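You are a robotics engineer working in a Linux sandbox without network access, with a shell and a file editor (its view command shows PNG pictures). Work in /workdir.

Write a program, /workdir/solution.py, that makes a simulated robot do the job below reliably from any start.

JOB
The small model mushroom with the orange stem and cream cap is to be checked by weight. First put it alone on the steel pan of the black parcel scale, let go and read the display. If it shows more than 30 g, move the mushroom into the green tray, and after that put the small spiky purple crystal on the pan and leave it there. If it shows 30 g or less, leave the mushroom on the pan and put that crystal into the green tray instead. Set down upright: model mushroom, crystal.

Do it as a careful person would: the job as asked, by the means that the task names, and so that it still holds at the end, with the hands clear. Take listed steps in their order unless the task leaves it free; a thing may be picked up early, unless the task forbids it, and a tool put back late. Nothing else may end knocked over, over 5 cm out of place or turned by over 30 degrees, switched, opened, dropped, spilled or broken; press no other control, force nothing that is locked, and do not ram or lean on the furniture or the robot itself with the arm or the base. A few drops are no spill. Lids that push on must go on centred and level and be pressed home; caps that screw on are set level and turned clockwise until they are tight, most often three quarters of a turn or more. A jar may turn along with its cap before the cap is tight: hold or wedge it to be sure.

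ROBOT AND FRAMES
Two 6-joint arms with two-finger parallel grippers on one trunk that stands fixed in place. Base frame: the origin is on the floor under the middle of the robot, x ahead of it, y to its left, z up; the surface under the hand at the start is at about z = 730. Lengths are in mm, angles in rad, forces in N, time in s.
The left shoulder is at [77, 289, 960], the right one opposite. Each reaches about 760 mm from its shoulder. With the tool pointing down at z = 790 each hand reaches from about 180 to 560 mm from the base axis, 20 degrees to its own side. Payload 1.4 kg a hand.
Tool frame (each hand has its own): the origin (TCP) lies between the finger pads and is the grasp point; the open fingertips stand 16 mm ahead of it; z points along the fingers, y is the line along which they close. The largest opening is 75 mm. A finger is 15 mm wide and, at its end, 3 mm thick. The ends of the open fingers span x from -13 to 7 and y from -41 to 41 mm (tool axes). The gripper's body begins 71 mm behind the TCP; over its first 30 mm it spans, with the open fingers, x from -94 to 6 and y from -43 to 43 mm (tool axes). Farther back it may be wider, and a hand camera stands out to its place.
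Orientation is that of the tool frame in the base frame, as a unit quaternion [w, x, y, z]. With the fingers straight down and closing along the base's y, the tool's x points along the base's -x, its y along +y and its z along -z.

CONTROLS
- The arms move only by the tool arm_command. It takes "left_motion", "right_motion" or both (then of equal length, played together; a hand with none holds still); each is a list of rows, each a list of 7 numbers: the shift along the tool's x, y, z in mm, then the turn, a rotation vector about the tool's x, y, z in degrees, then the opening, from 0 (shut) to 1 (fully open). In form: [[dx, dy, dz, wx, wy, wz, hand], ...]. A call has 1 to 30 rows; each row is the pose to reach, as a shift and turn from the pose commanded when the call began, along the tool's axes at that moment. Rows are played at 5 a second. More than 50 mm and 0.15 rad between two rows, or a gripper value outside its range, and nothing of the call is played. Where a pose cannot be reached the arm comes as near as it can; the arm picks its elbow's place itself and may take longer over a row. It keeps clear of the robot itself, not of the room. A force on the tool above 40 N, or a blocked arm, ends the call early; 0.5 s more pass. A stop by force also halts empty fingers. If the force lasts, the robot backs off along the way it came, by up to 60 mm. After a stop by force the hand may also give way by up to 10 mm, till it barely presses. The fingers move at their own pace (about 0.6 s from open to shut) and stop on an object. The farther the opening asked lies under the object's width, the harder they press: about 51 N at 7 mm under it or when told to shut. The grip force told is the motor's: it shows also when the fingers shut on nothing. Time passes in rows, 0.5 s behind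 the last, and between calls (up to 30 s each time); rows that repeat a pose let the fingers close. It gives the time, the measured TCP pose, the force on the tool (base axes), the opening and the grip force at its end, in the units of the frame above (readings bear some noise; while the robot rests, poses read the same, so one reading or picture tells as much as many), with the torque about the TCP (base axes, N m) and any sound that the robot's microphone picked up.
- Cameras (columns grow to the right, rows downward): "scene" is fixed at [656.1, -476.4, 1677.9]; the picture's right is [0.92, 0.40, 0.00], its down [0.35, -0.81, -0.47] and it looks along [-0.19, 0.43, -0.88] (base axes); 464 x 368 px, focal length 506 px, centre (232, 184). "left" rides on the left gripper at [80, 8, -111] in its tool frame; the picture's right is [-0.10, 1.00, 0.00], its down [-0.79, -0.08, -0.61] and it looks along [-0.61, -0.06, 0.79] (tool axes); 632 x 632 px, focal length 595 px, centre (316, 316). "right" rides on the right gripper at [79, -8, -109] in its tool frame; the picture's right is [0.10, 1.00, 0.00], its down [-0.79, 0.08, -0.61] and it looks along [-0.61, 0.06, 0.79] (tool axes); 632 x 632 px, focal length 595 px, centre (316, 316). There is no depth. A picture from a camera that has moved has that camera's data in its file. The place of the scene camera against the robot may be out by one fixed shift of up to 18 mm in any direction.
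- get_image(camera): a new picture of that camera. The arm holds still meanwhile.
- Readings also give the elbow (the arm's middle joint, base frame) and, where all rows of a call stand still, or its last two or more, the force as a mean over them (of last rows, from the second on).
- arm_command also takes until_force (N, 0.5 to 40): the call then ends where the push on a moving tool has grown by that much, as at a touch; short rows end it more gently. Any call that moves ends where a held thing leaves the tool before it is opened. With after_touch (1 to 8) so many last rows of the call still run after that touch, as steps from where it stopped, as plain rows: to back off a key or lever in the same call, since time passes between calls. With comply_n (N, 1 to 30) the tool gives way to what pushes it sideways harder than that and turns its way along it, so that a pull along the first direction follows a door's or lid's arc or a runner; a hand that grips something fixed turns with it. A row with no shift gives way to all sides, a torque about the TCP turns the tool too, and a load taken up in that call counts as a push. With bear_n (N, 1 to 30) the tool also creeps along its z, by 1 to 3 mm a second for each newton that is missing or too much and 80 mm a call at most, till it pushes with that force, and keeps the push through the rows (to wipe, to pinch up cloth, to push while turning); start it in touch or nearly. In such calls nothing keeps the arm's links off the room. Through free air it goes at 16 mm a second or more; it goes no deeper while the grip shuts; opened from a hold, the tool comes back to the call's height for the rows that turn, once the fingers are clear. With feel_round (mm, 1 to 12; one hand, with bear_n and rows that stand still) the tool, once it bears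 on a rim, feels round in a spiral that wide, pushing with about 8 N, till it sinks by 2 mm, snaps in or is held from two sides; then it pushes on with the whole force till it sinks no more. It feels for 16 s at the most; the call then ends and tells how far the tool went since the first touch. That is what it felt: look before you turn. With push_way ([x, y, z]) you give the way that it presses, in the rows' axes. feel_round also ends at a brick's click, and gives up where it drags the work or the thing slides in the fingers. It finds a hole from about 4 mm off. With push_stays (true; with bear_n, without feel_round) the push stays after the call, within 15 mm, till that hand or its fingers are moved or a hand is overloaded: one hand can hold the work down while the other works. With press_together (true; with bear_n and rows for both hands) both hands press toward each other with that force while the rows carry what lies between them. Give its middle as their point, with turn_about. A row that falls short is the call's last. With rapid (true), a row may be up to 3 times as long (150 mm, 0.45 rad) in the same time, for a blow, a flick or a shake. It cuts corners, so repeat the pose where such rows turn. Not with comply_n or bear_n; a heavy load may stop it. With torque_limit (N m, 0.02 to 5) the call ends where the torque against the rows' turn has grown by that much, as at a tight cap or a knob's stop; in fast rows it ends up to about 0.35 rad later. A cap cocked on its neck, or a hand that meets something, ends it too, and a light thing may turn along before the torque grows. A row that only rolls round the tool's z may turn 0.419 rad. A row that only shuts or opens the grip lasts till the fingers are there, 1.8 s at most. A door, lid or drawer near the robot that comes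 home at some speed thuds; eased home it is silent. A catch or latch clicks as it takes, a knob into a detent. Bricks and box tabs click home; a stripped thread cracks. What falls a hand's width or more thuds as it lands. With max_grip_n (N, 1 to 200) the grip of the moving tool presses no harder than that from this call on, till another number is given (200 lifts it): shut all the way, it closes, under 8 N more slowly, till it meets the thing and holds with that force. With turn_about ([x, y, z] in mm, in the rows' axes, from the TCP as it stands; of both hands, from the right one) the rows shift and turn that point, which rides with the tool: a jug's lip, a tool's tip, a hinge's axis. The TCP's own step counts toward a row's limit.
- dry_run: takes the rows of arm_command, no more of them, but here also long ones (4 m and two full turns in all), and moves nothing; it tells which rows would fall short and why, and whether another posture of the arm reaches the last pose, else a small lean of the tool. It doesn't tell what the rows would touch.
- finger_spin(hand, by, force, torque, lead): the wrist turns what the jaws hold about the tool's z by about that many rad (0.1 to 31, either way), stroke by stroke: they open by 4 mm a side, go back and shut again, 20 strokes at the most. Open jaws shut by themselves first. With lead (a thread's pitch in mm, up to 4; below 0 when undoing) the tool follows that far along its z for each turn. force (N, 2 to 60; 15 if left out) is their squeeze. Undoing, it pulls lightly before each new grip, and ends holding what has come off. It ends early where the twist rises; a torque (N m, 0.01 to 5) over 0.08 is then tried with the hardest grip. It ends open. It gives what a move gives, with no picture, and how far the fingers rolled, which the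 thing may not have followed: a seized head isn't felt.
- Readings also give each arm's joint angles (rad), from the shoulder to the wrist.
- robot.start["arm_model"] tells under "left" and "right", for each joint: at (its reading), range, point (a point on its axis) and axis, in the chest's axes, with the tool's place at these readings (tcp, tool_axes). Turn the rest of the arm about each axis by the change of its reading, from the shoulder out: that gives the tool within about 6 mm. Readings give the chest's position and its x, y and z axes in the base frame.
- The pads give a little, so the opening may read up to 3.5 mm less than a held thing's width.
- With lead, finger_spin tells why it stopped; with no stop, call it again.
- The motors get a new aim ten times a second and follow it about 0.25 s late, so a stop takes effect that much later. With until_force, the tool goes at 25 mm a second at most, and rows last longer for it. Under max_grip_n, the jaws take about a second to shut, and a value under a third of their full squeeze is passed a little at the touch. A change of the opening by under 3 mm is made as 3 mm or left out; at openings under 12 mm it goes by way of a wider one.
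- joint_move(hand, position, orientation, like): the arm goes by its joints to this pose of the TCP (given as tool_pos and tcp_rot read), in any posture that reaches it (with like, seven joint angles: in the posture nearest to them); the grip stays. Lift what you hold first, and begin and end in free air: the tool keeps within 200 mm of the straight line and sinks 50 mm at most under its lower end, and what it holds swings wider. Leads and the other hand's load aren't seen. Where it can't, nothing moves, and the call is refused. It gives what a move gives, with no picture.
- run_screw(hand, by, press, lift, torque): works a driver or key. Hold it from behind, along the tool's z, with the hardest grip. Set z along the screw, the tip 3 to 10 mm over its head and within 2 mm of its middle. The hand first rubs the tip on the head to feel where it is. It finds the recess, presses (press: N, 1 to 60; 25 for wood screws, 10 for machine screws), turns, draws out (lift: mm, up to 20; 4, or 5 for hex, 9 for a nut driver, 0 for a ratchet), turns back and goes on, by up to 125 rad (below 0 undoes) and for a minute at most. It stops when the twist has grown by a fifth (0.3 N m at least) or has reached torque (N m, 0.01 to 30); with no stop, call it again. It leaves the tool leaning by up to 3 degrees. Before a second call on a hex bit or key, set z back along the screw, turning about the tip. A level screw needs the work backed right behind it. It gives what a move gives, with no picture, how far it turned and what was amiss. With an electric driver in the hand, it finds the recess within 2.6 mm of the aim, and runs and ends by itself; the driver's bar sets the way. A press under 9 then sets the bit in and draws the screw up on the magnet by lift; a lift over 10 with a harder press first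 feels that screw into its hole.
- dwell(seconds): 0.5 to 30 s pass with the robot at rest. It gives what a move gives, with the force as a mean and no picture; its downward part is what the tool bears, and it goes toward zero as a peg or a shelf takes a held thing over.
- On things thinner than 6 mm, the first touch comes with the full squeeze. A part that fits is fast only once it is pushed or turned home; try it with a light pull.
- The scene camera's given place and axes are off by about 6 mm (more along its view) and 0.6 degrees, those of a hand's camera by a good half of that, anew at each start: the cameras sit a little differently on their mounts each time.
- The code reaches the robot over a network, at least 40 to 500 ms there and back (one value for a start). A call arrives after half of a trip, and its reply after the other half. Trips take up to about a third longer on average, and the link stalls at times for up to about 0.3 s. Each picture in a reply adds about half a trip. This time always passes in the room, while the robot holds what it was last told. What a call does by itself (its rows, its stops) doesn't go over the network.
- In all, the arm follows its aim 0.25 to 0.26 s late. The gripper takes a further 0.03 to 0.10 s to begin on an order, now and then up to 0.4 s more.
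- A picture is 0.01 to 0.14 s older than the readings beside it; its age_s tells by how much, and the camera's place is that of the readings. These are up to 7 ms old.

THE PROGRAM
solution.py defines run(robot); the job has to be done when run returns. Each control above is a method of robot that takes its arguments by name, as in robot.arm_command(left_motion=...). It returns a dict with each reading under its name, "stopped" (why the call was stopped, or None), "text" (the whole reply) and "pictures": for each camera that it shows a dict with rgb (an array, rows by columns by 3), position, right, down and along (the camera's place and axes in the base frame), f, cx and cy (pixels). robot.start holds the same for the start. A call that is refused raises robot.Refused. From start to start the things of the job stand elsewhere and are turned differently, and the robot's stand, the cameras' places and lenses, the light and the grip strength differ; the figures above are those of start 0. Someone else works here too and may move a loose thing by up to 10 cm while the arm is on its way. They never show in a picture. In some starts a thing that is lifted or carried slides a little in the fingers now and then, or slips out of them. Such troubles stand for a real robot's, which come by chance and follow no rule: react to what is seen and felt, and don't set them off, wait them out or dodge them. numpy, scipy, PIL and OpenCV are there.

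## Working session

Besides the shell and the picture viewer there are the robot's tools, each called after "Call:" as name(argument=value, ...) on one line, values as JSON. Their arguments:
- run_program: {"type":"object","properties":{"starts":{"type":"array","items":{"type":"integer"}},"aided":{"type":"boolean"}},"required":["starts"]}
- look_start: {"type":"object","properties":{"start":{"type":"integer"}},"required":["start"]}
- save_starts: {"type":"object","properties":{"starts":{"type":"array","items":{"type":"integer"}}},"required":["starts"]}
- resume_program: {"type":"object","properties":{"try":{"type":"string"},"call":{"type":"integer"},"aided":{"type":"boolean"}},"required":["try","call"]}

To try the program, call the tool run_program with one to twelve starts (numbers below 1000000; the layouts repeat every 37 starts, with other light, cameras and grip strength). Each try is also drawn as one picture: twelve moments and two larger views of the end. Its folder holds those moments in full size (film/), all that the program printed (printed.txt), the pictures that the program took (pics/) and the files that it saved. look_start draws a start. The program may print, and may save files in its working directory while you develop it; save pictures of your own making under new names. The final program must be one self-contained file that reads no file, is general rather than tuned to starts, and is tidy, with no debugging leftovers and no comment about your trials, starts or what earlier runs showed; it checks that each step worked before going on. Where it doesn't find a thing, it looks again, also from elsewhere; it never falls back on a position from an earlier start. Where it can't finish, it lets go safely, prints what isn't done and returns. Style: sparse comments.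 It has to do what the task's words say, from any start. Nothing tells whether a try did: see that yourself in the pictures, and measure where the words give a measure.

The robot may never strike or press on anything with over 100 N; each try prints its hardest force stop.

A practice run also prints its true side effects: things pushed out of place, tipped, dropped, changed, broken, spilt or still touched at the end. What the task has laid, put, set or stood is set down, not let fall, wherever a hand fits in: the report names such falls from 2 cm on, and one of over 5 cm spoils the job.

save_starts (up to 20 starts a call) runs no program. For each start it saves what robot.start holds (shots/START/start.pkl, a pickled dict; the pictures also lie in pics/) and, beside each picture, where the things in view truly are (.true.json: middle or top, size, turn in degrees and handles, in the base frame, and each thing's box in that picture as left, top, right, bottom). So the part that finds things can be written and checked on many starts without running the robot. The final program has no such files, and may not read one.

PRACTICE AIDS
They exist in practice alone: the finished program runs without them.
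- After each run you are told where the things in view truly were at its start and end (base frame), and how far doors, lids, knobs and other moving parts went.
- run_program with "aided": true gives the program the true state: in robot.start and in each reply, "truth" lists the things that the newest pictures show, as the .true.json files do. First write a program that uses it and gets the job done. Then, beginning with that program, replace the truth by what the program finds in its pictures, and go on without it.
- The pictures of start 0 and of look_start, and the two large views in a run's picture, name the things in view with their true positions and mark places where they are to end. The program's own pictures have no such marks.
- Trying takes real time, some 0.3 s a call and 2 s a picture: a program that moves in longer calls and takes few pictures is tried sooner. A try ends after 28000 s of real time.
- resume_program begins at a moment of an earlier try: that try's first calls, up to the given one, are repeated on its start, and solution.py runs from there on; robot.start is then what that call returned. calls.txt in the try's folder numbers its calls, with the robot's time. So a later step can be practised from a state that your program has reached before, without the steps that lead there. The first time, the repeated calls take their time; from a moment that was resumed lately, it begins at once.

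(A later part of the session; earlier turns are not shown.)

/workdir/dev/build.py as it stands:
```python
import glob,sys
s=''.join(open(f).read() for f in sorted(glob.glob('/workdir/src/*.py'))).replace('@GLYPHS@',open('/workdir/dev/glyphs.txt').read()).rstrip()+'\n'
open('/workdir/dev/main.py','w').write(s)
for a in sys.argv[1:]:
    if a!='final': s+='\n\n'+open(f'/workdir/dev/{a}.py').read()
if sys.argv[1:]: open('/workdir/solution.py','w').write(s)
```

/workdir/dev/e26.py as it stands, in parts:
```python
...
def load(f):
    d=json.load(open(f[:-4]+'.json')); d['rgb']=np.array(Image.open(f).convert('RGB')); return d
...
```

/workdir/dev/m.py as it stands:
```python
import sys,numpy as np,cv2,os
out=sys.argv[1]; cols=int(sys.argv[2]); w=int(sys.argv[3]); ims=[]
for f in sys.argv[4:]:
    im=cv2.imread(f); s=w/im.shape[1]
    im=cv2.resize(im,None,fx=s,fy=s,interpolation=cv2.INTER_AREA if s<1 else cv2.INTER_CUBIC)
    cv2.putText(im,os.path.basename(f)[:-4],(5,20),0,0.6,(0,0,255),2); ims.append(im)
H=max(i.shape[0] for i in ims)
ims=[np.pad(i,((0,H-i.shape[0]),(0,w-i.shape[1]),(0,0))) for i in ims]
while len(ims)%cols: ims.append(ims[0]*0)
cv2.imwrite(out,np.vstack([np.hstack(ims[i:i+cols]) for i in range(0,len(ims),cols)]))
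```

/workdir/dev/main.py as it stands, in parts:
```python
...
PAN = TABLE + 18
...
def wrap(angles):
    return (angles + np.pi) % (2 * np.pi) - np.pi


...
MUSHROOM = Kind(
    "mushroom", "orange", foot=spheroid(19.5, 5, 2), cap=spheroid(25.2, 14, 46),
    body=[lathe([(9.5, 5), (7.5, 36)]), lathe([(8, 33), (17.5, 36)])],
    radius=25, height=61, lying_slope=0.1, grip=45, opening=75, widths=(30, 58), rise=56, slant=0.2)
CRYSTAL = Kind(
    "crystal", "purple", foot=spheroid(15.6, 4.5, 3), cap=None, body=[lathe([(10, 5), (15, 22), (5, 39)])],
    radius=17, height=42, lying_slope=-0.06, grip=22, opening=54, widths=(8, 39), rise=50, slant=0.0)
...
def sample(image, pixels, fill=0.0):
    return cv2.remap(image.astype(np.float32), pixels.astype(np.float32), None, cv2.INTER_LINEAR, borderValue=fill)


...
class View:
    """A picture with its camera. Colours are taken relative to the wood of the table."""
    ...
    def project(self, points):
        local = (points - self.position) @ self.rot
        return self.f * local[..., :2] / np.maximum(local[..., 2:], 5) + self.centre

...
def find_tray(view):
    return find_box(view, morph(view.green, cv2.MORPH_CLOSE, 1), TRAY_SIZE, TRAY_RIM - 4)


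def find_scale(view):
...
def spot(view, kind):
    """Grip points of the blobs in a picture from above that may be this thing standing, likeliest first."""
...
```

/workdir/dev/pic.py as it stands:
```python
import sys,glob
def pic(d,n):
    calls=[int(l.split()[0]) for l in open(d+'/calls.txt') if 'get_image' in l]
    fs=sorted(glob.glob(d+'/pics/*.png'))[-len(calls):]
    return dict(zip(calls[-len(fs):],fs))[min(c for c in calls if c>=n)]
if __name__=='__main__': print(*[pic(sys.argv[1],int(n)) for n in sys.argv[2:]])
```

```bash
cd /workdir && cat src/4_job.py; cat dev/e26.py | head -30
```

```text
# ---------------------------------------------------------------- choosing grips

LEANS = np.radians(np.arange(-120, 151, 5))
Move = namedtuple("Move", "arm pick drop target")


def grips(arm, kind, pose, first):
    """For each lean of the fingers against the thing's axis: the cost and state of the best grip."""
    opening = kind.opening if first else min(kind.opening, AJAR)
    if stands(pose):
        ways = [(heading, 0, 0, 0) for heading in arm.bearing(pose.foot) + np.radians(np.arange(-100, 101, 12.5))]
    else:
        heading, slope = np.arctan2(pose.axis[1], pose.axis[0]), angle(pose.axis, UP)
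        dodges = list(product((0, -0.2, 0.2), (0, 4, 8, 12)) if first else product([0], (0, 7)))
        ways = [(*way, *dodge) for way in ((heading, -slope), (wrap(heading + np.pi), slope)) for dodge in dodges]
    headings, offsets, banks, lifts = np.array(ways).T
    states = np.zeros((len(LEANS), len(ways), 6))
    states[..., 3], states[..., 4], states[..., 5] = headings, banks, LEANS[:, None] + offsets
    states = moved(seated(kind, pose, states), np.outer(lifts, UP))
    usable = (states[..., 5] > -0.85) & (states[..., 5] < 1.06)
    tried = states[usable]
    costs = np.full(usable.shape, np.inf)
    costs[usable] = (arm.cost(tried, kind, opening) + 0.5 * arm.cost(stand_off(kind, tried), kind, opening)
                     + sum(2 * (span(tried, failed) < 70) for failed in arm.failed_grips))
    costs += ((states[..., 5] - 0.45) / 0.6) ** 2 + (banks / 0.12) ** 2 + (lifts / 7) ** 2
    return costs.min(axis=1), states[np.arange(len(LEANS)), costs.argmin(axis=1)]


def cheapest_move(arms, kind, poses, end_costs):
    """Cost and first move of the cheapest series of moves from the first pose to one with a finite end cost."""
    options = [[grips(arm, kind, pose, i == 0) for arm in arms] for i, pose in enumerate(poses)]
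    costs = np.array([[cost for cost, _ in row] for row in options])
    pairs = costs[:, None] + costs[None, :]
    reached, previous = dijkstra(pairs.min(axis=(2, 3)) + REGRIP_COST, indices=0, return_predecessors=True)
    step = np.argmin(reached + end_costs)
    total = reached[step] + end_costs[step]
    if not np.isfinite(total):
        return total, None
    while previous[step] != 0:
        step = previous[step]
    side, lean = np.unravel_index(pairs[0, step].argmin(), costs.shape[1:])
    return total, Move(arms[side], options[0][side][1][lean], options[step][side][1][lean], poses[step])


def nearest(points, target, count):
    return points[np.argsort(norm((points - target)[:, :2], axis=1))[:count]]


def plan(arms, room, kind, spots):
    """The next move toward one of the spots, by way of free places on the table where one grip won't do."""
    poses = [room.poses[kind]] + [Pose(point, UP) for point, _ in spots]
    end_costs = [np.inf] + [cost for _, cost in spots]
    total, move = cheapest_move(arms, kind, poses, end_costs)
    if total > 2.5 * REGRIP_COST:
        points = room.free_points(kind)
        stops = [Pose(point, UP) for point in nearest(points, np.zeros(3), 30)]
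        if not stands(poses[0]):
            middles = np.vstack([nearest(points, arm.chain.base + [300, 0, 0], 12)[::2] for arm in arms])
            stops += [Pose(middle, UP) for middle in middles]
            stops += [resting(kind, middle - kind.height / 2 * axis * [1, 1, 0], axis)
                      for middle in middles for axis in lying_axes(kind, 12)]
        total, move = cheapest_move(arms, kind, poses + stops, end_costs + [np.inf] * len(stops))
    if total > 90:
        raise Trouble(f"there is no safe way to move the {kind.name}")
    return move


# ---------------------------------------------------------------- the job

class Job:
    def __init__(self, robot):
        self.robot = robot
        self.room = Room()
        self.arms = [Arm(robot, side, self.room) for side in ("left", "right")]
        self.overviews = []
        self.fallen = set()
        self.alarmed = False
        self.to_do = ["weighing the mushroom", "putting the mushroom and the crystal where the weight says"]

    def scene(self):
        return View(self.robot.get_image(camera="scene")["pictures"]["scene"])

    def park(self, but=None):
        for arm in self.arms:
            if arm is not but and span(arm.state, arm.home) > 60:
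                arm.travel(arm.home)

    def go(self, arm, state):
        self.park(but=arm)
        arm.travel(state)

    def looks(self, arms, points, distance, elevation, each=4):
        """Pictures of the points from one place after another."""
        for arm in arms:
            for state in arm.viewpoints(points, distance, elevation)[:each]:
                try:
                    self.go(arm, state)
                except Trouble:
                    continue
                yield arm, arm.look()

    def nearest_first(self, point):
        return sorted(self.arms, key=lambda arm: norm(arm.chain.base - point) + 0.5 * norm(arm.point - point))

    # Finding things

    def survey(self):
        """Updates the room from the scene camera, with the arms out of its way."""
        room = self.room
        for aside in ([0, 0, 0], [-90, 50, 0], [-40, 110, 40], [-20, -100, 0]):
            if any(aside):
                for arm in self.arms:
                    arm.follow([moved(arm.home, aside * np.sign(arm.home[:3]))], 36)
            view = self.scene()
            if room.scale is None or shifted(view, room.scale.to_room(SCALE_SHAPE), room.shapes(15)[2:]):
                room.scale = find_scale(view) or room.scale
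            if room.tray is None or shifted(view, room.tray.to_room(TRAY_SHAPE), room.shapes(15)[2:], view.green):
                room.tray = find_tray(view) or room.tray
            if room.scale and room.tray:
                return view
        raise Trouble("the scale and the tray were not both found")

    def candidates(self, view, kind):
        """Upright poses for what may be the thing in the scene picture."""
        room = self.room
        points = [view.on_plane(view.project(p), p[2] - TABLE + room.surface(p)) for p in spot(view, kind)]
        points = [p for p in points if min(norm((p - arm.chain.base)[:2]) for arm in self.arms) < 740]
        if room.ring is not None:
            points = [p for p in points if room.ring.beyond(p, (2 * RING_RADIUS - 60, RING_WIDTH)) > 0]
        return [Pose(room.under(p), UP) for p in points]

    def update(self, scene):
        """Updates the two things and the clutter from a scene picture; gives the things seen where they were."""
        poses, unmoved = self.room.poses, []
        for kind in (MUSHROOM, CRYSTAL):
            found = self.candidates(scene, kind)
            if found:
                last = poses.setdefault(kind, found[0])
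                off, pose = min(((norm((pose.foot - last.foot)[:2]), pose) for pose in found), key=lambda item: item[0])
                if off < 18:
                    unmoved.append(kind)
                elif off < 130:
                    poses[kind] = pose
        self.room.map_clutter([scene] + self.overviews)
        return unmoved

    def calibrate(self, arm):
        """Finds how far the hand truly is from its readings, from the outlines of the scale and the tray."""
        for heading in (-0.25, 0.05, -0.5, 0.3, -0.1, 0.5, -0.35):
            if len(arm.tips) < 2:
                self.go(arm, np.array([290, 0.5 * arm.chain.base[1], OVERHEAD, heading, 0, 0.45]))
                arm.look()
        outlines = np.vstack([self.room.scale.to_room(SCALE_SHAPE), self.room.tray.to_room(TRAY_SHAPE[::3])])
        fits = 0
        for _ in self.looks([arm], outlines, 380, 0.85):
            fits += arm.align(play=3)
            if fits == 2:
                break
        if fits == 0:
            raise Trouble(f"the {arm.side} camera did not find the scale")

    def look_round(self, arm, scene):
        """Takes pictures of the crowded side of the table, and finds the tall ring in them."""
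        fingers = unhidden(np.moveaxis(np.indices(arm.view.light.shape)[::-1], 0, -1)) < -120
        stations = (290, -150, -0.5), (280, -480, 0.45), (360, -120, -0.9), (340, -330, 0), (380, -560, 0.7)
        for x, y, heading in stations:
            arm.travel(np.array([x, y, OVERHEAD + 10, heading, 0, 0.3]))
            self.overviews.append(arm.look())
            if len(self.overviews) > 1:
                views = [(scene, ~morph(scene.table(), cv2.MORPH_DILATE, 10), 1)]
                views += [(view, fingers, 0.5) for view in self.overviews]
                self.room.ring = find_ring(views, np.array([self.room.scale.x, arm.chain.base[1], TABLE]))
                if self.room.ring is not None:
                    return

    def prepare(self):
        left, right = self.arms
        for arm in self.arms:
            arm.follow([np.r_[arm.state[:2], OVERHEAD, arm.state[3], 0, 0.35], arm.home], 36)
            arm.look()
        scene = self.survey()
        self.calibrate(left)
        self.calibrate(right)
        self.look_round(right, scene)
        self.update(scene)
        self.room.unknown_below = TABLE

    def measure(self, view, kind, expected, within):
        """Pose of the thing resting near the expected one, by its size and by the surface under it."""
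        found = []
        slack = 0.08 if stands(expected) else 0.25
        for pose in sightings(view, kind, expected, within, slack, [UP, *lying_axes(kind, 12)]):
            axis = settled_axis(kind, pose)
            sight = unit(pose.foot - view.position)
            distance = norm(pose.foot - view.position)
            depth_spread, height_spread = 0.02 * distance + distance ** 2 / (900 * kind.radius), 3 + 0.015 * distance
            spread = np.hypot(sight[2] * depth_spread, height_spread)
            floating = (pose.foot - resting(kind, self.room.under(pose.foot), axis).foot)[2]
            point = grip_point(kind, pose) - sight * floating * sight[2] * (depth_spread / spread) ** 2
            if abs(floating) < 3.5 * spread:
                found.append((norm(point - grip_point(kind, expected)), Pose(point - kind.grip * axis, axis)))
        off, pose = min(found, key=lambda item: item[0], default=(np.inf, None))
        if off > within:
            return None
        self.room.poses[kind] = pose
        return pose

    def locate(self, kind, closely=False):
        """Finds the thing with the scene camera and, if in doubt, round its last place with the hand cameras."""
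        self.park()
        scene = self.survey()
        last = self.room.poses.get(kind, Pose(self.room.scale.to_room([50, -220, TABLE]), UP))
        if kind in self.update(scene) and not closely:
            return
        blobs = [pose.foot for pose in self.candidates(scene, kind)]
        for outline in scene.footprints(getattr(scene, kind.colour), PAN + 10):
            if 300 < cv2.contourArea(outline) < 1300 and np.ptp(outline, axis=0).max() < 58:
                blobs.append(np.r_[outline.mean(axis=0), TABLE])
        around = last.foot + 110 * level(np.arange(6) * np.pi / 3)
        for point in [*nearest(np.reshape(blobs, (-1, 3)), last.foot, 2), last.foot, *around]:
            guess = self.room.poses[kind] = Pose(self.room.under(point), UP)
            for _, view in self.looks(self.nearest_first(point)[:1], kind.envelope(guess, 20), 330, 0.72, each=2):
                if self.measure(view, kind, guess, 150) is not None:
                    self.room.map_clutter([scene] + self.overviews)
                    return
        self.room.poses[kind] = last
        raise Trouble(f"the {kind.name} was not found")

    # Handling things

    def aim_at(self, arm, kind, state, within):
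        """The gripping state, moved to where the hand camera sees the thing now."""
        before, view = self.room.poses[kind], arm.look()
        if self.room.surface(before.foot) != TABLE and norm((state - arm.state)[:3]) > 30:
            arm.align()
        pose = self.measure(view, kind, before, 130)
        if pose is None or norm(grip_point(kind, pose) - grip_point(kind, before)) > within:
            raise Trouble(f"the {kind.name} is not where it was")
        if angle(pose.axis, before.axis) > 0.4:
            raise Turned
        twist = 0 if stands(pose) else swing(before.axis, pose.axis)[2]
        return state + seated(kind, pose, state + [0, 0, 0, twist, 0, 0]) - seated(kind, before, state)

    def check_other(self, arm, handled):
        """Makes sure, once for each move, that the other thing has not been moved while the arm was on its way."""
        kind = CRYSTAL if handled is MUSHROOM else MUSHROOM
        pose = self.room.poses.get(kind)
        if pose is None or self.alarmed:
            return
        view = self.scene()
        top = view.purple if kind is CRYSTAL else (view.light > -0.4) & ~view.green
        if np.sum(top & view.covered([kind.envelope(pose, -8)])) < 5 and not arm.hides(view, grip_point(kind, pose)):
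            self.alarmed = True
            raise Trouble(f"the {kind.name} is not where it was")

    def see_load(self, arm):
        """The pose of what lies between the fingers, in the tool's frame; seen end-on it can't be told."""
        kind, held, _ = arm.load
        if angle(arm.eye - grip_point(kind, held), held.axis) < 0.55:
            return None
        view = arm.look()
        turned = [frames(arm.state) @ turn([0, pitch, 0]) @ held.axis for pitch in (-0.7, -0.35, 0.35, 0.7)]
        seen = (arm.to_tool(pose) for pose in sightings(view, kind, arm.to_room(held), 40, 0.2, turned))
        return next((pose for pose in seen if norm(grip_point(kind, pose)) < 45), None)

    def check_hold(self, arm):
        kind = arm.load.kind
        if arm.width < kind.widths[0]:
            raise Trouble(f"the {kind.name} is not in the fingers")
        seen = self.see_load(arm)
        if seen is not None:
            arm.load = arm.load._replace(pose=Pose(seen.foot, arm.load.bias @ seen.axis))

    def viewing_tilt(self, arm, kind, state):
        """The tilt to look with before a grip. A lying thing is best seen from above."""
        if stands(self.room.poses[kind]):
            return state[5]
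        tilts = np.linspace(state[5], 0, 6)
        costs = arm.cost(stand_off(kind, np.array([np.r_[state[:5], tilt] for tilt in tilts])), kind)
        return tilts[np.argmin(costs + (tilts / 0.25) ** 2)]

    def pick(self, arm, kind, state):
        tilt = self.viewing_tilt(arm, kind, state)
        self.go(arm, stand_off(kind, np.r_[state[:5], tilt]))
        arm.opening = kind.opening
        for _ in range(3):
            state = self.aim_at(arm, kind, state, 35)
            above = stand_off(kind, np.r_[state[:5], tilt])
            if norm((above - arm.state)[:3]) < 5 and abs(arm.width - kind.opening) < 4:
                break
            arm.follow([above], 14)
            arm.settle(above, 3)
        if abs(tilt - state[5]) > 0.01:
            arm.follow([stand_off(kind, state)], 20)
            arm.settle(stand_off(kind, state), 3)
        pose = self.room.poses[kind]
        in_plain_view = stands(pose) and self.room.surface(pose.foot) != TRAY_FLOOR
        arm.follow([moved(state, 6 * UP)], 14)
        for _ in range(4):
            if in_plain_view:
                state = self.aim_at(arm, kind, state, 15)
            if norm((state - arm.state)[:3]) < 3:
                break
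            arm.settle(state, 2)
        if norm((state - arm.state)[:3]) > 7:
            raise Trouble(f"the fingers did not get round the {kind.name}")
        self.check_other(arm, kind)
        pose = self.room.poses[kind]
        arm.load = Load(kind, arm.to_tool(pose), np.eye(3))
        seen = self.see_load(arm) if in_plain_view else None
        if seen is not None:
            # The thing is known to stand level on the surface, which shows the hand's remaining error.
            arm.load = arm.load._replace(bias=turn(swing(seen.axis, arm.load.pose.axis)))
            arm.correct_height(self.room.surface(pose.foot) - pose.foot[2])
        arm.close()
        if not kind.widths[0] < arm.width < kind.widths[1]:
            arm.load = None
            arm.grip(kind.opening)
            raise Trouble(f"the fingers did not close on the {kind.name}")
        lifted = moved(arm.state, self.room.hover(pose.foot))
        arm.follow([lifted], 12)
        arm.settle(lifted, 11)
        self.check_hold(arm)
        x, _, z = grip_point(kind, arm.load.pose)
        if kind is MUSHROOM and stands(pose) and (x > 7 or z > 13):
            raise Trouble(f"the {kind.name} slid to the edge of the pads")

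    def setting_state(self, arm, state, target):
        """A state near this one that puts the load, as it now sits in the fingers, into the target pose."""
        held = arm.load.pose
        correction = swing(frames(state) @ held.axis, target.axis)
        options = list(product((0, -0.2, 0.2, -0.4, 0.4) if stands(target) else (0,), (1, 0.8, 0.6, 0.3, 0)))
        rots = [turn(twist * UP) @ turn(share * correction) @ frames(state) for twist, share in options]
        states = np.array([state_of(target.foot - rot @ held.foot, rot) for rot in rots])
        flaws = [(twist / 0.2) ** 2 + ((1 - share) * norm(correction) / 0.04) ** 2 for twist, share in options]
        return states[np.argmin(arm.cost(states) + flaws)]

    def place(self, arm, state, target, watch=False):
        room, kind = self.room, arm.load.kind
        rise = room.hover(target.foot)
        # The wrist gives way outward at the touch, so the aim lies a little short.
        target = target._replace(foot=target.foot - 5 * level(arm.bearing(target.foot)))
        state = self.setting_state(arm, state, target)
        arm.travel(moved(state, rise))
        for _ in range(3):
            self.check_hold(arm)
            if room.surface(target.foot) == TRAY_FLOOR:
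                arm.align()
            state = self.setting_state(arm, state, target)
            if span(arm.state, moved(state, rise)) < 7:
                break
            arm.settle(moved(state, rise), 3)
        if watch:
            view, load = self.scene(), [kind.envelope(Pose(target.foot + rise, UP), 18)] + room.shapes(15)[2:]
            if (shifted(view, room.tray.to_room(TRAY_SHAPE), load, view.green)
                    or shifted(view, room.scale.to_room(SCALE_SHAPE), load)):
                raise Trouble("the tray or the scale is not where it was")
        arm.follow([moved(state, 11 * UP)], 8)
        self.check_hold(arm)
        arm.touch_down(state[:3] - 22 * UP)
        room.poses[kind] = Pose(arm.to_room(arm.load.pose).foot, target.axis)
        self.release(arm, kind)

    def release(self, arm, kind):
        arm.load = None
        arm.grip(min(arm.width + 9, OPEN))
        arm.grip(min(kind.opening, AJAR))
        self.withdraw(arm, kind)
        arm.opening = OPEN

    def withdraw(self, arm, kind):
        over_rim = moved(arm.state, UP * max(TRAY_RIM + 16 - arm.state[2], 0))
        arm.follow([over_rim, stand_off(kind, arm.state)], 14)

    def back_off(self, arm, kind, move, origin):
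        """After trouble: puts back what is still held and takes the hand up."""
        if arm.load is None:
            arm.failed_grips.append(move.pick)
        elif arm.still_holds():
            self.place(arm, move.pick, resting(kind, self.room.under(origin.foot), origin.axis))
            return
        else:
            self.fallen.add(kind)
            self.room.poses[kind] = Pose(self.room.under(arm.state[:3]), UP)
        arm.load = None
        if arm.state[2] < CARRY + kind.height:
            self.withdraw(arm, kind)
        arm.grip(OPEN)

    def move(self, kind, goal):
        self.room.ground(kind)
        move = plan(self.arms, self.room, kind, self.room.spots(goal))
        try:
            self.pick(move.arm, kind, move.pick)
            self.place(move.arm, move.drop, move.target, watch=True)
        except Trouble as trouble:
            self.back_off(move.arm, kind, move, self.room.poses[kind])
            if isinstance(trouble, Turned):
                return
            raise
        self.fallen.discard(kind)
        self.alarmed = False
        if self.measure(move.arm.look(), kind, self.room.poses[kind], 60) is None:
            raise Trouble(f"the {kind.name} is not where it was set down")

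    def bring(self, kind, goal):
        """Moves the thing until it is seen to stand at the goal."""
        in_doubt = False
        for _ in range(8):
            try:
                self.locate(kind, closely=in_doubt)
                for _ in range(4):
                    if self.room.stands_on(kind, goal) and kind not in self.fallen:
                        return
                    self.move(kind, goal)
            except Trouble as trouble:
                print(f"Trying again: {trouble}.")
                self.let_go()
            in_doubt = True
        raise Trouble(f"the {kind.name} could not be brought to the {goal}")

    def let_go(self):
        """Sets down whatever a hand still holds, right where it is."""
        for arm in self.arms:
            if arm.load is not None:
                with suppress(Trouble):
                    if arm.still_holds():
                        arm.touch_down(np.r_[arm.state[:2], TABLE])
                self.release(arm, arm.load.kind)

    def read_display(self):
        """The grams shown, once two views agree on them."""
        scale = self.room.scale
        window = scale.to_room(slab((44, 84), 8, PAN) + [DISPLAY_MIDDLE, 0, 0])
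        readings = []
        for arm, view in self.looks(self.arms, window, 270, 1.08):
            arm.align()
            face = display_face(view, scale)
            grams = None if face is None else read_face(face)
            if grams is not None:
                if any(abs(grams - other) <= 1 and (grams > LIMIT_G) == (other > LIMIT_G) for other in readings):
                    return grams
                readings.append(grams)
        return None

    def weigh(self):
        for _ in range(3):
            self.bring(MUSHROOM, "pan")
            grams = self.read_display()
            self.locate(MUSHROOM)
            alone = CRYSTAL not in self.room.poses or self.room.surface(self.room.poses[CRYSTAL].foot) != PAN
            if grams and alone and self.room.stands_on(MUSHROOM, "pan"):
                return grams
        raise Trouble("no weight was read with the mushroom alone on the pan")

    def work(self):
        self.prepare()
        grams = self.weigh()
        print(f"The display shows {grams} g.")
        goals = [(MUSHROOM, "tray"), (CRYSTAL, "pan")] if grams > LIMIT_G else [(MUSHROOM, "pan"), (CRYSTAL, "tray")]
        self.to_do = [f"standing the {kind.name} on the {goal}" for kind, goal in goals] + ["the last check"]
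        for kind, goal in goals:
            self.bring(kind, goal)
            self.to_do.pop(0)
        for kind, goal in goals:
            self.bring(kind, goal)
        self.park()


def run(robot):
    job = Job(robot)
    try:
        job.work()
        print("Done.")
    except Trouble as trouble:
        for step in (job.let_go, job.park):
            with suppress(Trouble):
                step()
        print(f"Stopped because {trouble}. Not done: {'; '.join(job.to_do)}.")
import sys,re,glob,json; sys.path.insert(0,'/workdir/dev')
import main
from main import *
from pic import pic
from PIL import Image
from multiprocessing import Pool
np.set_printoptions(precision=1,suppress=True,linewidth=200)
def load(f):
    d=json.load(open(f[:-4]+'.json')); d['rgb']=np.array(Image.open(f).convert('RGB')); return d
def cases(name,lying=True,pat='runs/0[12]*/log.txt'):
    out=[]
    for f in sorted(glob.glob(pat)):
        for l in open(f):
            m=re.search(r'#(\d+) measure '+name+r' (.*) exp \[(.*?)\] true \(\[(.*?)\], (\d+)',l)
            if m and (int(m[5])>45)==lying: out.append((f[5:-8],int(m[1]),pic(f[:-8],int(m[1])),np.array(m[4].split(','),float),int(m[5]),m[2]!='None'))
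    return out
def best(c,kind):
    v=View(load(c[2])); e=Pose(c[3]-[0,0,20],UP)
    if unhidden(v.project(c[3]))<-10: return None
    S=[]; fb=main.fit_blob
    def spy(*a): r=fb(*a); S.append(r); return r
    main.fit_blob=spy
    r=sightings(v,kind,e,60,0.08,[UP,*lying_axes(kind,12)]); main.fit_blob=fb
    if not S: return None
    s,p=max(S,key=lambda x:x[0])
    return '#%d %.2f%s h%d t%d'%(c[1],s,'' if r else '!',np.degrees(np.arctan2(p.axis[1],p.axis[0])),np.degrees(angle(p.axis,UP)))
def bm(c): return best(c,MUSHROOM)
def bc(c): return best(c,CRYSTAL)
if __name__=='__main__':
    C=cases(sys.argv[1]); R=Pool(8).map(bm if sys.argv[1]=='mushroom' else bc,C)
```

```bash
cd /workdir && python3 dev/m.py /tmp/a.png 3 600 runs/028_start86/pics/000_scene.png runs/028_start86/pics/006_scene.png runs/028_start86/pics/009_scene.png
```

```text
(no output)
```

View /tmp/a.png

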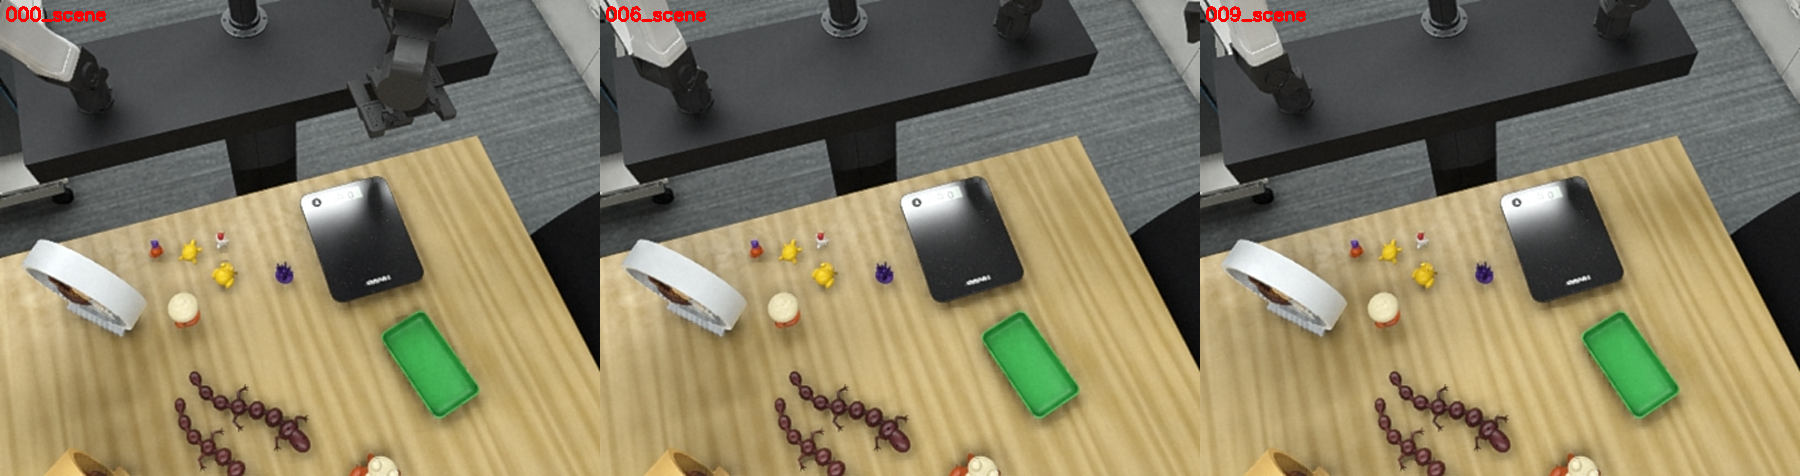

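Call:
save_starts(starts=[86,111,112,113,114,115,116,117,118,119,120,121,122,123,124,125,126,127,128,129])

```text
shots/86: start.pkl, pics/000_scene.true.json, pics/000_right.true.json, pics/000_left.true.json
shots/111: start.pkl, pics/000_scene.true.json, pics/000_right.true.json, pics/000_left.true.json
shots/112: start.pkl, pics/000_scene.true.json, pics/000_right.true.json, pics/000_left.true.json
shots/113: start.pkl, pics/000_scene.true.json, pics/000_right.true.json, pics/000_left.true.json
shots/114: start.pkl, pics/000_scene.true.json, pics/000_right.true.json, pics/000_left.true.json
shots/115: start.pkl, pics/000_scene.true.json, pics/000_right.true.json, pics/000_left.true.json
shots/116: start.pkl, pics/000_scene.true.json, pics/000_right.true.json, pics/000_left.true.json
shots/117: start.pkl, pics/000_scene.true.json, pics/000_right.true.json, pics/000_left.true.json
shots/118: start.pkl, pics/000_scene.true.json, pics/000_right.true.json, pics/000_left.true.json
shots/119: start.pkl, pics/000_scene.true.json, pics/000_right.true.json, pics/000_left.true.json
shots/120: start.pkl, pics/000_scene.true.json, pics/000_right.true.json, pics/000_left.true.json
shots/121: start.pkl, pics/000_scene.true.json, pics/000_right.true.json, pics/000_left.true.json
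shots/122: start.pkl, pics/000_scene.true.json, pics/000_right.true.json, pics/000_left.true.json
shots/123: start.pkl, pics/000_scene.true.json, pics/000_right.true.json, pics/000_left.true.json
shots/124: start.pkl, pics/000_scene.true.json, pics/000_right.true.json, pics/000_left.true.json
shots/125: start.pkl, pics/000_scene.true.json, pics/000_right.true.json, pics/000_left.true.json
shots/126: start.pkl, pics/000_scene.true.json, pics/000_right.true.json, pics/000_left.true.json
shots/127: start.pkl, pics/000_scene.true.json, pics/000_right.true.json, pics/000_left.true.json
shots/128: start.pkl, pics/000_scene.true.json, pics/000_right.true.json, pics/000_left.true.json
shots/129: start.pkl, pics/000_scene.true.json, pics/000_right.true.json, pics/000_left.true.json
```

```bash
cd /workdir && ls shots/86 shots/86/pics; python3 -c "
import json;d=json.load(open('shots/86/pics/000_scene.true.json'));print(json.dumps(d)[:1500])"
```

```text
shots/86:
pics
start.pkl

shots/86/pics:
000_left.json
000_left.png
000_left.true.json
000_right.json
000_right.png
000_right.true.json
000_scene.json
000_scene.png
000_scene.true.json
{"time_s": 0.0, "things": [{"name": "model mushroom", "centre": [453.0, -237.0, 761.0], "size": [51.0, 50.0, 61.0], "yaw": -15.0, "tilt": 0, "foot_top_z": [730.0, 791.0], "box": [130, 226, 155, 254]}, {"name": "parcel scale pan", "top": [418.0, 90.0, 748.0], "size": [146.0, 140.0], "yaw": -90.0}, {"name": "finished parts tray", "centre": [647.0, 122.0, 740.0], "size": [160.0, 90.0, 20.0], "yaw": -166.0, "tilt": 0, "foot_top_z": [730.0, 750.0], "box": [295, 240, 371, 324]}, {"name": "model crystal", "centre": [428.0, -61.0, 751.0], "size": [34.0, 31.0, 42.0], "yaw": -142.0, "tilt": 0, "foot_top_z": [730.0, 772.0], "box": [213, 202, 227, 220]}, {"name":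 "ring diorama", "centre": [396.0, -370.0, 829.0], "size": [190.0, 64.0, 198.0], "yaw": -132.0, "tilt": 0, "foot_top_z": [730.0, 928.0], "box": [16, 185, 114, 260]}, {"name": "parcel scale tare button", "centre": [314.0, 35.0, 749.0], "handles": [[314.0, 35.0, 751.0]], "moves": "slides", "axis": [0.0, 0.0, -1.0], "now": -0.0, "shut_open": [0.0, 2.0], "box": [241, 153, 249, 160]}, {"name": "parcel scale", "centre": [400.0, 90.0, 739.0], "size": [170.0, 220.0, 18.0], "yaw": -90.0, "tilt": 0, "foot_top_z": [730.0, 748.0], "box": [232, 136, 328, 234]}, {"name": "model cat", "centre": [320.0, -268.0, 750.0], "size": [24.0, 24.0, 40.0], "yaw": -126.0, "tilt": 0, "foot_top_z": [730.0, 770.0], "box": [115, 185, 127, 200]}, {"name": "model penguin", "centre": [335.0, -150.0, 747.0], "size": [28.0, 25.0, 34.0], "yaw": -144.0, "tilt": 0, "f
```

Call:
save_starts(starts=[148,149,150,151,152,153,154,155,156,157,158,159,160,161,162,163,164,165,166,167])

```text
shots/148: start.pkl, pics/000_scene.true.json, pics/000_right.true.json, pics/000_left.true.json
shots/149: start.pkl, pics/000_scene.true.json, pics/000_right.true.json, pics/000_left.true.json
shots/150: start.pkl, pics/000_scene.true.json, pics/000_right.true.json, pics/000_left.true.json
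shots/151: start.pkl, pics/000_scene.true.json, pics/000_right.true.json, pics/000_left.true.json
shots/152: start.pkl, pics/000_scene.true.json, pics/000_right.true.json, pics/000_left.true.json
shots/153: start.pkl, pics/000_scene.true.json, pics/000_right.true.json, pics/000_left.true.json
shots/154: start.pkl, pics/000_scene.true.json, pics/000_right.true.json, pics/000_left.true.json
shots/155: start.pkl, pics/000_scene.true.json, pics/000_right.true.json, pics/000_left.true.json
shots/156: start.pkl, pics/000_scene.true.json, pics/000_right.true.json, pics/000_left.true.json
shots/157: start.pkl, pics/000_scene.true.json, pics/000_right.true.json, pics/000_left.true.json
shots/158: start.pkl, pics/000_scene.true.json, pics/000_right.true.json, pics/000_left.true.json
shots/159: start.pkl, pics/000_scene.true.json, pics/000_right.true.json, pics/000_left.true.json
shots/160: start.pkl, pics/000_scene.true.json, pics/000_right.true.json, pics/000_left.true.json
shots/161: start.pkl, pics/000_scene.true.json, pics/000_right.true.json, pics/000_left.true.json
shots/162: start.pkl, pics/000_scene.true.json, pics/000_right.true.json, pics/000_left.true.json
shots/163: start.pkl, pics/000_scene.true.json, pics/000_right.true.json, pics/000_left.true.json
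shots/164: start.pkl, pics/000_scene.true.json, pics/000_right.true.json, pics/000_left.true.json
shots/165: start.pkl, pics/000_scene.true.json, pics/000_right.true.json, pics/000_left.true.json
shots/166: start.pkl, pics/000_scene.true.json, pics/000_right.true.json, pics/000_left.true.json
shots/167: start.pkl, pics/000_scene.true.json, pics/000_right.true.json, pics/000_left.true.json
```

Call:
save_starts(starts=[192,193,194,195,196,197,198,199,200,201,202,203,204,205,206,207,208,209,210,211])

```text
shots/192: start.pkl, pics/000_scene.true.json, pics/000_right.true.json, pics/000_left.true.json
shots/193: start.pkl, pics/000_scene.true.json, pics/000_right.true.json, pics/000_left.true.json
shots/194: start.pkl, pics/000_scene.true.json, pics/000_right.true.json, pics/000_left.true.json
shots/195: start.pkl, pics/000_scene.true.json, pics/000_right.true.json, pics/000_left.true.json
shots/196: start.pkl, pics/000_scene.true.json, pics/000_right.true.json, pics/000_left.true.json
shots/197: start.pkl, pics/000_scene.true.json, pics/000_right.true.json, pics/000_left.true.json
shots/198: start.pkl, pics/000_scene.true.json, pics/000_right.true.json, pics/000_left.true.json
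shots/199: start.pkl, pics/000_scene.true.json, pics/000_right.true.json, pics/000_left.true.json
shots/200: start.pkl, pics/000_scene.true.json, pics/000_right.true.json, pics/000_left.true.json
shots/201: start.pkl, pics/000_scene.true.json, pics/000_right.true.json, pics/000_left.true.json
shots/202: start.pkl, pics/000_scene.true.json, pics/000_right.true.json, pics/000_left.true.json
shots/203: start.pkl, pics/000_scene.true.json, pics/000_right.true.json, pics/000_left.true.json
shots/204: start.pkl, pics/000_scene.true.json, pics/000_right.true.json, pics/000_left.true.json
shots/205: start.pkl, pics/000_scene.true.json, pics/000_right.true.json, pics/000_left.true.json
shots/206: start.pkl, pics/000_scene.true.json, pics/000_right.true.json, pics/000_left.true.json
shots/207: start.pkl, pics/000_scene.true.json, pics/000_right.true.json, pics/000_left.true.json
shots/208: start.pkl, pics/000_scene.true.json, pics/000_right.true.json, pics/000_left.true.json
shots/209: start.pkl, pics/000_scene.true.json, pics/000_right.true.json, pics/000_left.true.json
shots/210: start.pkl, pics/000_scene.true.json, pics/000_right.true.json, pics/000_left.true.json
shots/211: start.pkl, pics/000_scene.true.json, pics/000_right.true.json, pics/000_left.true.json
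```

Call:
save_starts(starts=[222,223,224,225,226,227,228,229,230,231,239,240,241,242,243,244,245,246,247,248])

```text
shots/222: start.pkl, pics/000_scene.true.json, pics/000_right.true.json, pics/000_left.true.json
shots/223: start.pkl, pics/000_scene.true.json, pics/000_right.true.json, pics/000_left.true.json
shots/224: start.pkl, pics/000_scene.true.json, pics/000_right.true.json, pics/000_left.true.json
shots/225: start.pkl, pics/000_scene.true.json, pics/000_right.true.json, pics/000_left.true.json
shots/226: start.pkl, pics/000_scene.true.json, pics/000_right.true.json, pics/000_left.true.json
shots/227: start.pkl, pics/000_scene.true.json, pics/000_right.true.json, pics/000_left.true.json
shots/228: start.pkl, pics/000_scene.true.json, pics/000_right.true.json, pics/000_left.true.json
shots/229: start.pkl, pics/000_scene.true.json, pics/000_right.true.json, pics/000_left.true.json
shots/230: start.pkl, pics/000_scene.true.json, pics/000_right.true.json, pics/000_left.true.json
shots/231: start.pkl, pics/000_scene.true.json, pics/000_right.true.json, pics/000_left.true.json
shots/239: start.pkl, pics/000_scene.true.json, pics/000_right.true.json, pics/000_left.true.json
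shots/240: start.pkl, pics/000_scene.true.json, pics/000_right.true.json, pics/000_left.true.json
shots/241: start.pkl, pics/000_scene.true.json, pics/000_right.true.json, pics/000_left.true.json
shots/242: start.pkl, pics/000_scene.true.json, pics/000_right.true.json, pics/000_left.true.json
shots/243: start.pkl, pics/000_scene.true.json, pics/000_right.true.json, pics/000_left.true.json
shots/244: start.pkl, pics/000_scene.true.json, pics/000_right.true.json, pics/000_left.true.json
shots/245: start.pkl, pics/000_scene.true.json, pics/000_right.true.json, pics/000_left.true.json
shots/246: start.pkl, pics/000_scene.true.json, pics/000_right.true.json, pics/000_left.true.json
shots/247: start.pkl, pics/000_scene.true.json, pics/000_right.true.json, pics/000_left.true.json
shots/248: start.pkl, pics/000_scene.true.json, pics/000_right.true.json, pics/000_left.true.json
```

Call:
save_starts(starts=[262,263,264,265,266,267,268,269,270,271,272,273,274,275,276,277,278,279,280,281])

```text
shots/262: start.pkl, pics/000_scene.true.json, pics/000_right.true.json, pics/000_left.true.json
shots/263: start.pkl, pics/000_scene.true.json, pics/000_right.true.json, pics/000_left.true.json
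shots/264: start.pkl, pics/000_scene.true.json, pics/000_right.true.json, pics/000_left.true.json
shots/265: start.pkl, pics/000_scene.true.json, pics/000_right.true.json, pics/000_left.true.json
shots/266: start.pkl, pics/000_scene.true.json, pics/000_right.true.json, pics/000_left.true.json
shots/267: start.pkl, pics/000_scene.true.json, pics/000_right.true.json, pics/000_left.true.json
shots/268: start.pkl, pics/000_scene.true.json, pics/000_right.true.json, pics/000_left.true.json
shots/269: start.pkl, pics/000_scene.true.json, pics/000_right.true.json, pics/000_left.true.json
shots/270: start.pkl, pics/000_scene.true.json, pics/000_right.true.json, pics/000_left.true.json
shots/271: start.pkl, pics/000_scene.true.json, pics/000_right.true.json, pics/000_left.true.json
shots/272: start.pkl, pics/000_scene.true.json, pics/000_right.true.json, pics/000_left.true.json
shots/273: start.pkl, pics/000_scene.true.json, pics/000_right.true.json, pics/000_left.true.json
shots/274: start.pkl, pics/000_scene.true.json, pics/000_right.true.json, pics/000_left.true.json
shots/275: start.pkl, pics/000_scene.true.json, pics/000_right.true.json, pics/000_left.true.json
shots/276: start.pkl, pics/000_scene.true.json, pics/000_right.true.json, pics/000_left.true.json
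shots/277: start.pkl, pics/000_scene.true.json, pics/000_right.true.json, pics/000_left.true.json
shots/278: start.pkl, pics/000_scene.true.json, pics/000_right.true.json, pics/000_left.true.json
shots/279: start.pkl, pics/000_scene.true.json, pics/000_right.true.json, pics/000_left.true.json
shots/280: start.pkl, pics/000_scene.true.json, pics/000_right.true.json, pics/000_left.true.json
shots/281: start.pkl, pics/000_scene.true.json, pics/000_right.true.json, pics/000_left.true.json
```

Call:
save_starts(starts=[303,304,305,306,307,308,309,310,311,312,313,314,315,316,317,318,319,320,321,322])

```text
shots/303: start.pkl, pics/000_scene.true.json, pics/000_right.true.json, pics/000_left.true.json
shots/304: start.pkl, pics/000_scene.true.json, pics/000_right.true.json, pics/000_left.true.json
shots/305: start.pkl, pics/000_scene.true.json, pics/000_right.true.json, pics/000_left.true.json
shots/306: start.pkl, pics/000_scene.true.json, pics/000_right.true.json, pics/000_left.true.json
shots/307: start.pkl, pics/000_scene.true.json, pics/000_right.true.json, pics/000_left.true.json
shots/308: start.pkl, pics/000_scene.true.json, pics/000_right.true.json, pics/000_left.true.json
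shots/309: start.pkl, pics/000_scene.true.json, pics/000_right.true.json, pics/000_left.true.json
shots/310: start.pkl, pics/000_scene.true.json, pics/000_right.true.json, pics/000_left.true.json
shots/311: start.pkl, pics/000_scene.true.json, pics/000_right.true.json, pics/000_left.true.json
shots/312: start.pkl, pics/000_scene.true.json, pics/000_right.true.json, pics/000_left.true.json
shots/313: start.pkl, pics/000_scene.true.json, pics/000_right.true.json, pics/000_left.true.json
shots/314: start.pkl, pics/000_scene.true.json, pics/000_right.true.json, pics/000_left.true.json
shots/315: start.pkl, pics/000_scene.true.json, pics/000_right.true.json, pics/000_left.true.json
shots/316: start.pkl, pics/000_scene.true.json, pics/000_right.true.json, pics/000_left.true.json
shots/317: start.pkl, pics/000_scene.true.json, pics/000_right.true.json, pics/000_left.true.json
shots/318: start.pkl, pics/000_scene.true.json, pics/000_right.true.json, pics/000_left.true.json
shots/319: start.pkl, pics/000_scene.true.json, pics/000_right.true.json, pics/000_left.true.json
shots/320: start.pkl, pics/000_scene.true.json, pics/000_right.true.json, pics/000_left.true.json
shots/321: start.pkl, pics/000_scene.true.json, pics/000_right.true.json, pics/000_left.true.json
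shots/322: start.pkl, pics/000_scene.true.json, pics/000_right.true.json, pics/000_left.true.json
```

Call:
save_starts(starts=[333,334,335,336,337,338,339,340,341,342,343,344,345,346,347,355,356,357,358,359])

```text
shots/333: start.pkl, pics/000_scene.true.json, pics/000_right.true.json, pics/000_left.true.json
shots/334: start.pkl, pics/000_scene.true.json, pics/000_right.true.json, pics/000_left.true.json
shots/335: start.pkl, pics/000_scene.true.json, pics/000_right.true.json, pics/000_left.true.json
shots/336: start.pkl, pics/000_scene.true.json, pics/000_right.true.json, pics/000_left.true.json
shots/337: start.pkl, pics/000_scene.true.json, pics/000_right.true.json, pics/000_left.true.json
shots/338: start.pkl, pics/000_scene.true.json, pics/000_right.true.json, pics/000_left.true.json
shots/339: start.pkl, pics/000_scene.true.json, pics/000_right.true.json, pics/000_left.true.json
shots/340: start.pkl, pics/000_scene.true.json, pics/000_right.true.json, pics/000_left.true.json
shots/341: start.pkl, pics/000_scene.true.json, pics/000_right.true.json, pics/000_left.true.json
shots/342: start.pkl, pics/000_scene.true.json, pics/000_right.true.json, pics/000_left.true.json
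shots/343: start.pkl, pics/000_scene.true.json, pics/000_right.true.json, pics/000_left.true.json
shots/344: start.pkl, pics/000_scene.true.json, pics/000_right.true.json, pics/000_left.true.json
shots/345: start.pkl, pics/000_scene.true.json, pics/000_right.true.json, pics/000_left.true.json
shots/346: start.pkl, pics/000_scene.true.json, pics/000_right.true.json, pics/000_left.true.json
shots/347: start.pkl, pics/000_scene.true.json, pics/000_right.true.json, pics/000_left.true.json
shots/355: start.pkl, pics/000_scene.true.json, pics/000_right.true.json, pics/000_left.true.json
shots/356: start.pkl, pics/000_scene.true.json, pics/000_right.true.json, pics/000_left.true.json
shots/357: start.pkl, pics/000_scene.true.json, pics/000_right.true.json, pics/000_left.true.json
shots/358: start.pkl, pics/000_scene.true.json, pics/000_right.true.json, pics/000_left.true.json
shots/359: start.pkl, pics/000_scene.true.json, pics/000_right.true.json, pics/000_left.true.json
```

```bash
cd /workdir && python3 dev/build.py && cat > dev/e30.py <<'E'
from e26 import *
import os
def one(f):
    v=View(load(f)); T={t['name']:t for t in json.load(open(f[:-4]+'.true.json'))['things']}
    out=[]
    s=find_scale(v); t=find_tray(v)
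    S=T.get('parcel scale')
    e=None
    if s is None: out.append('NOSCALE')
    elif S:
        e=(s.x-S['centre'][0],s.y-S['centre'][1],np.degrees(wrap(s.yaw-np.radians(S['yaw']+90))))
        if norm(e[:2])>35 or abs(e[2])>3: out.append('scale err %s'%np.round(e,1))
    if t is None: out.append('NOTRAY')
    rel=None
    if t and e:
        c=T['finished parts tray']['centre']; rel=(t.x-c[0]-e[0],t.y-c[1]-e[1],e[2])
    for k,n in ((MUSHROOM,'model mushroom'),(CRYSTAL,'model crystal')):
        p=spot(v,k)
        if n not in T: out.append('no truth '+n); continue
        if not p: out.append('NO '+n)
        elif norm(p[0][:2]-T[n]['centre'][:2])>35: out.append('WRONG %s %s'%(n,np.round(p)))
    return f.split('/')[1],out,S and S['yaw'],rel
if __name__=='__main__':
    F=sorted(glob.glob('shots/*/pics/000_scene.png'),key=lambda f:int(f.split('/')[1]))
    R=Pool(8).map(one,F)
    for n,o,y,r in R:
        if o: print(n,int(n)%37,o)
    print(len(R),sorted(set(r[2] for r in R if r[2] is not None)))
    E=np.array([r[3] for r in R if r[3]]); print(E.mean(0),E.std(0),abs(E).max(0))
E
cd dev && cd .. && python3 dev/e30.py
```

```text
1 1 ['NOSCALE']
2 2 ['NOSCALE']
4 4 ['NOSCALE']
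8 8 ['NOSCALE']
18 18 ['NOSCALE']
20 20 ['NOSCALE']
22 22 ['NOSCALE']
37 0 ['NOSCALE']
41 4 ['NOSCALE']
42 5 ['NOSCALE']
43 6 ['NOSCALE']
45 8 ['NOSCALE', 'NO model mushroom']
47 10 ['NOSCALE']
86 12 ['NOSCALE']
115 4 ['NOSCALE']
117 6 ['NOSCALE']
119 8 ['NOSCALE', 'NO model mushroom']
120 9 ['NOSCALE']
121 10 ['NOSCALE']
123 12 ['NOTRAY']
124 13 ['NOSCALE']
127 16 ['NOSCALE']
129 18 ['NOSCALE']
149 1 ['NOSCALE']
150 2 ['NOSCALE']
152 4 ['NOSCALE']
154 6 ['NOSCALE']
156 8 ['NOSCALE', 'NO model mushroom']
160 12 ['NOSCALE']
164 16 ['NOSCALE']
165 17 ['NOSCALE']
192 7 ['NOSCALE']
193 8 ['NOSCALE']
195 10 ['NOSCALE']
196 11 ['NOSCALE']
198 13 ['NOSCALE']
200 15 ['NOSCALE']
201 16 ['NOSCALE']
206 21 ['NOSCALE']
207 22 ['NOSCALE']
222 0 ['NOSCALE']
226 4 ['NOSCALE']
240 18 ['NOSCALE']
242 20 ['NOSCALE']
246 24 ['NOSCALE']
248 26 ['NOSCALE']
264 5 ['NO model mushroom']
265 6 ['NOSCALE']
267 8 ['NOSCALE']
270 11 ['NOSCALE']
272 13 ['NOSCALE']
274 15 ['NOSCALE']
275 16 ['NOSCALE']
276 17 ['NOSCALE']
278 19 ['NOSCALE']
279 20 ['NOSCALE']
303 7 ['NOSCALE']
304 8 ['NOSCALE']
305 9 ['NOSCALE']
307 11 ['WRONG model mushroom [[ 369. -392.  778.]\n [ 536. -165.  778.]]']
308 12 ['NOSCALE']
309 13 ['NOSCALE']
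311 15 ['NOSCALE']
312 16 ['NOSCALE']
317 21 ['NOSCALE']
318 22 ['NOSCALE']
319 23 ['NOSCALE']
321 25 ['NOSCALE']
322 26 ['NOSCALE']
333 0 ['NOSCALE']
336 3 ['NOSCALE']
337 4 ['NOSCALE']
340 7 ['NOSCALE']
341 8 ['NOSCALE', 'NO model mushroom', 'NO model crystal']
343 10 ['NOSCALE']
356 23 ['NOSCALE']
358 25 ['NOSCALE']
180 [-90.0]
[1.8 2.1 0. ] [1.8 1.7 0.4] [5.8 6.3 0.9]
```

```bash
cd /workdir && cat > dev/e31.py <<'E'
from e26 import *
from PIL import ImageDraw
F=sorted(glob.glob('shots/*/pics/000_scene.png'),key=lambda f:int(f.split('/')[1]))
tiles=[]
for f in F:
    v=View(load(f)); T={t['name']:t for t in json.load(open(f[:-4]+'.true.json'))['things']}
    if 'parcel scale' not in T: continue
    c=T['parcel scale']['centre']
    X,Y=np.meshgrid(np.linspace(-140,140,112),np.linspace(-115,115,92),indexing='ij')
    P=np.stack([X+c[0],Y+c[1],0*X+PAN],-1)
    im=Image.fromarray(sample(v.rgb,v.project(P)).astype(np.uint8)); ImageDraw.Draw(im).text((0,100),f.split('/')[1],fill=(255,0,0)); tiles.append(np.array(im))
while len(tiles)%20: tiles.append(0*tiles[0])
Image.fromarray(np.vstack([np.hstack(tiles[i:i+20]) for i in range(0,len(tiles),20)])).save('/tmp/a.png')
E
python3 dev/e31.py; python3 dev/m.py /tmp/b.png 3 600 shots/{123,264,307}/pics/000_scene.png
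```

```text
(no output)
```

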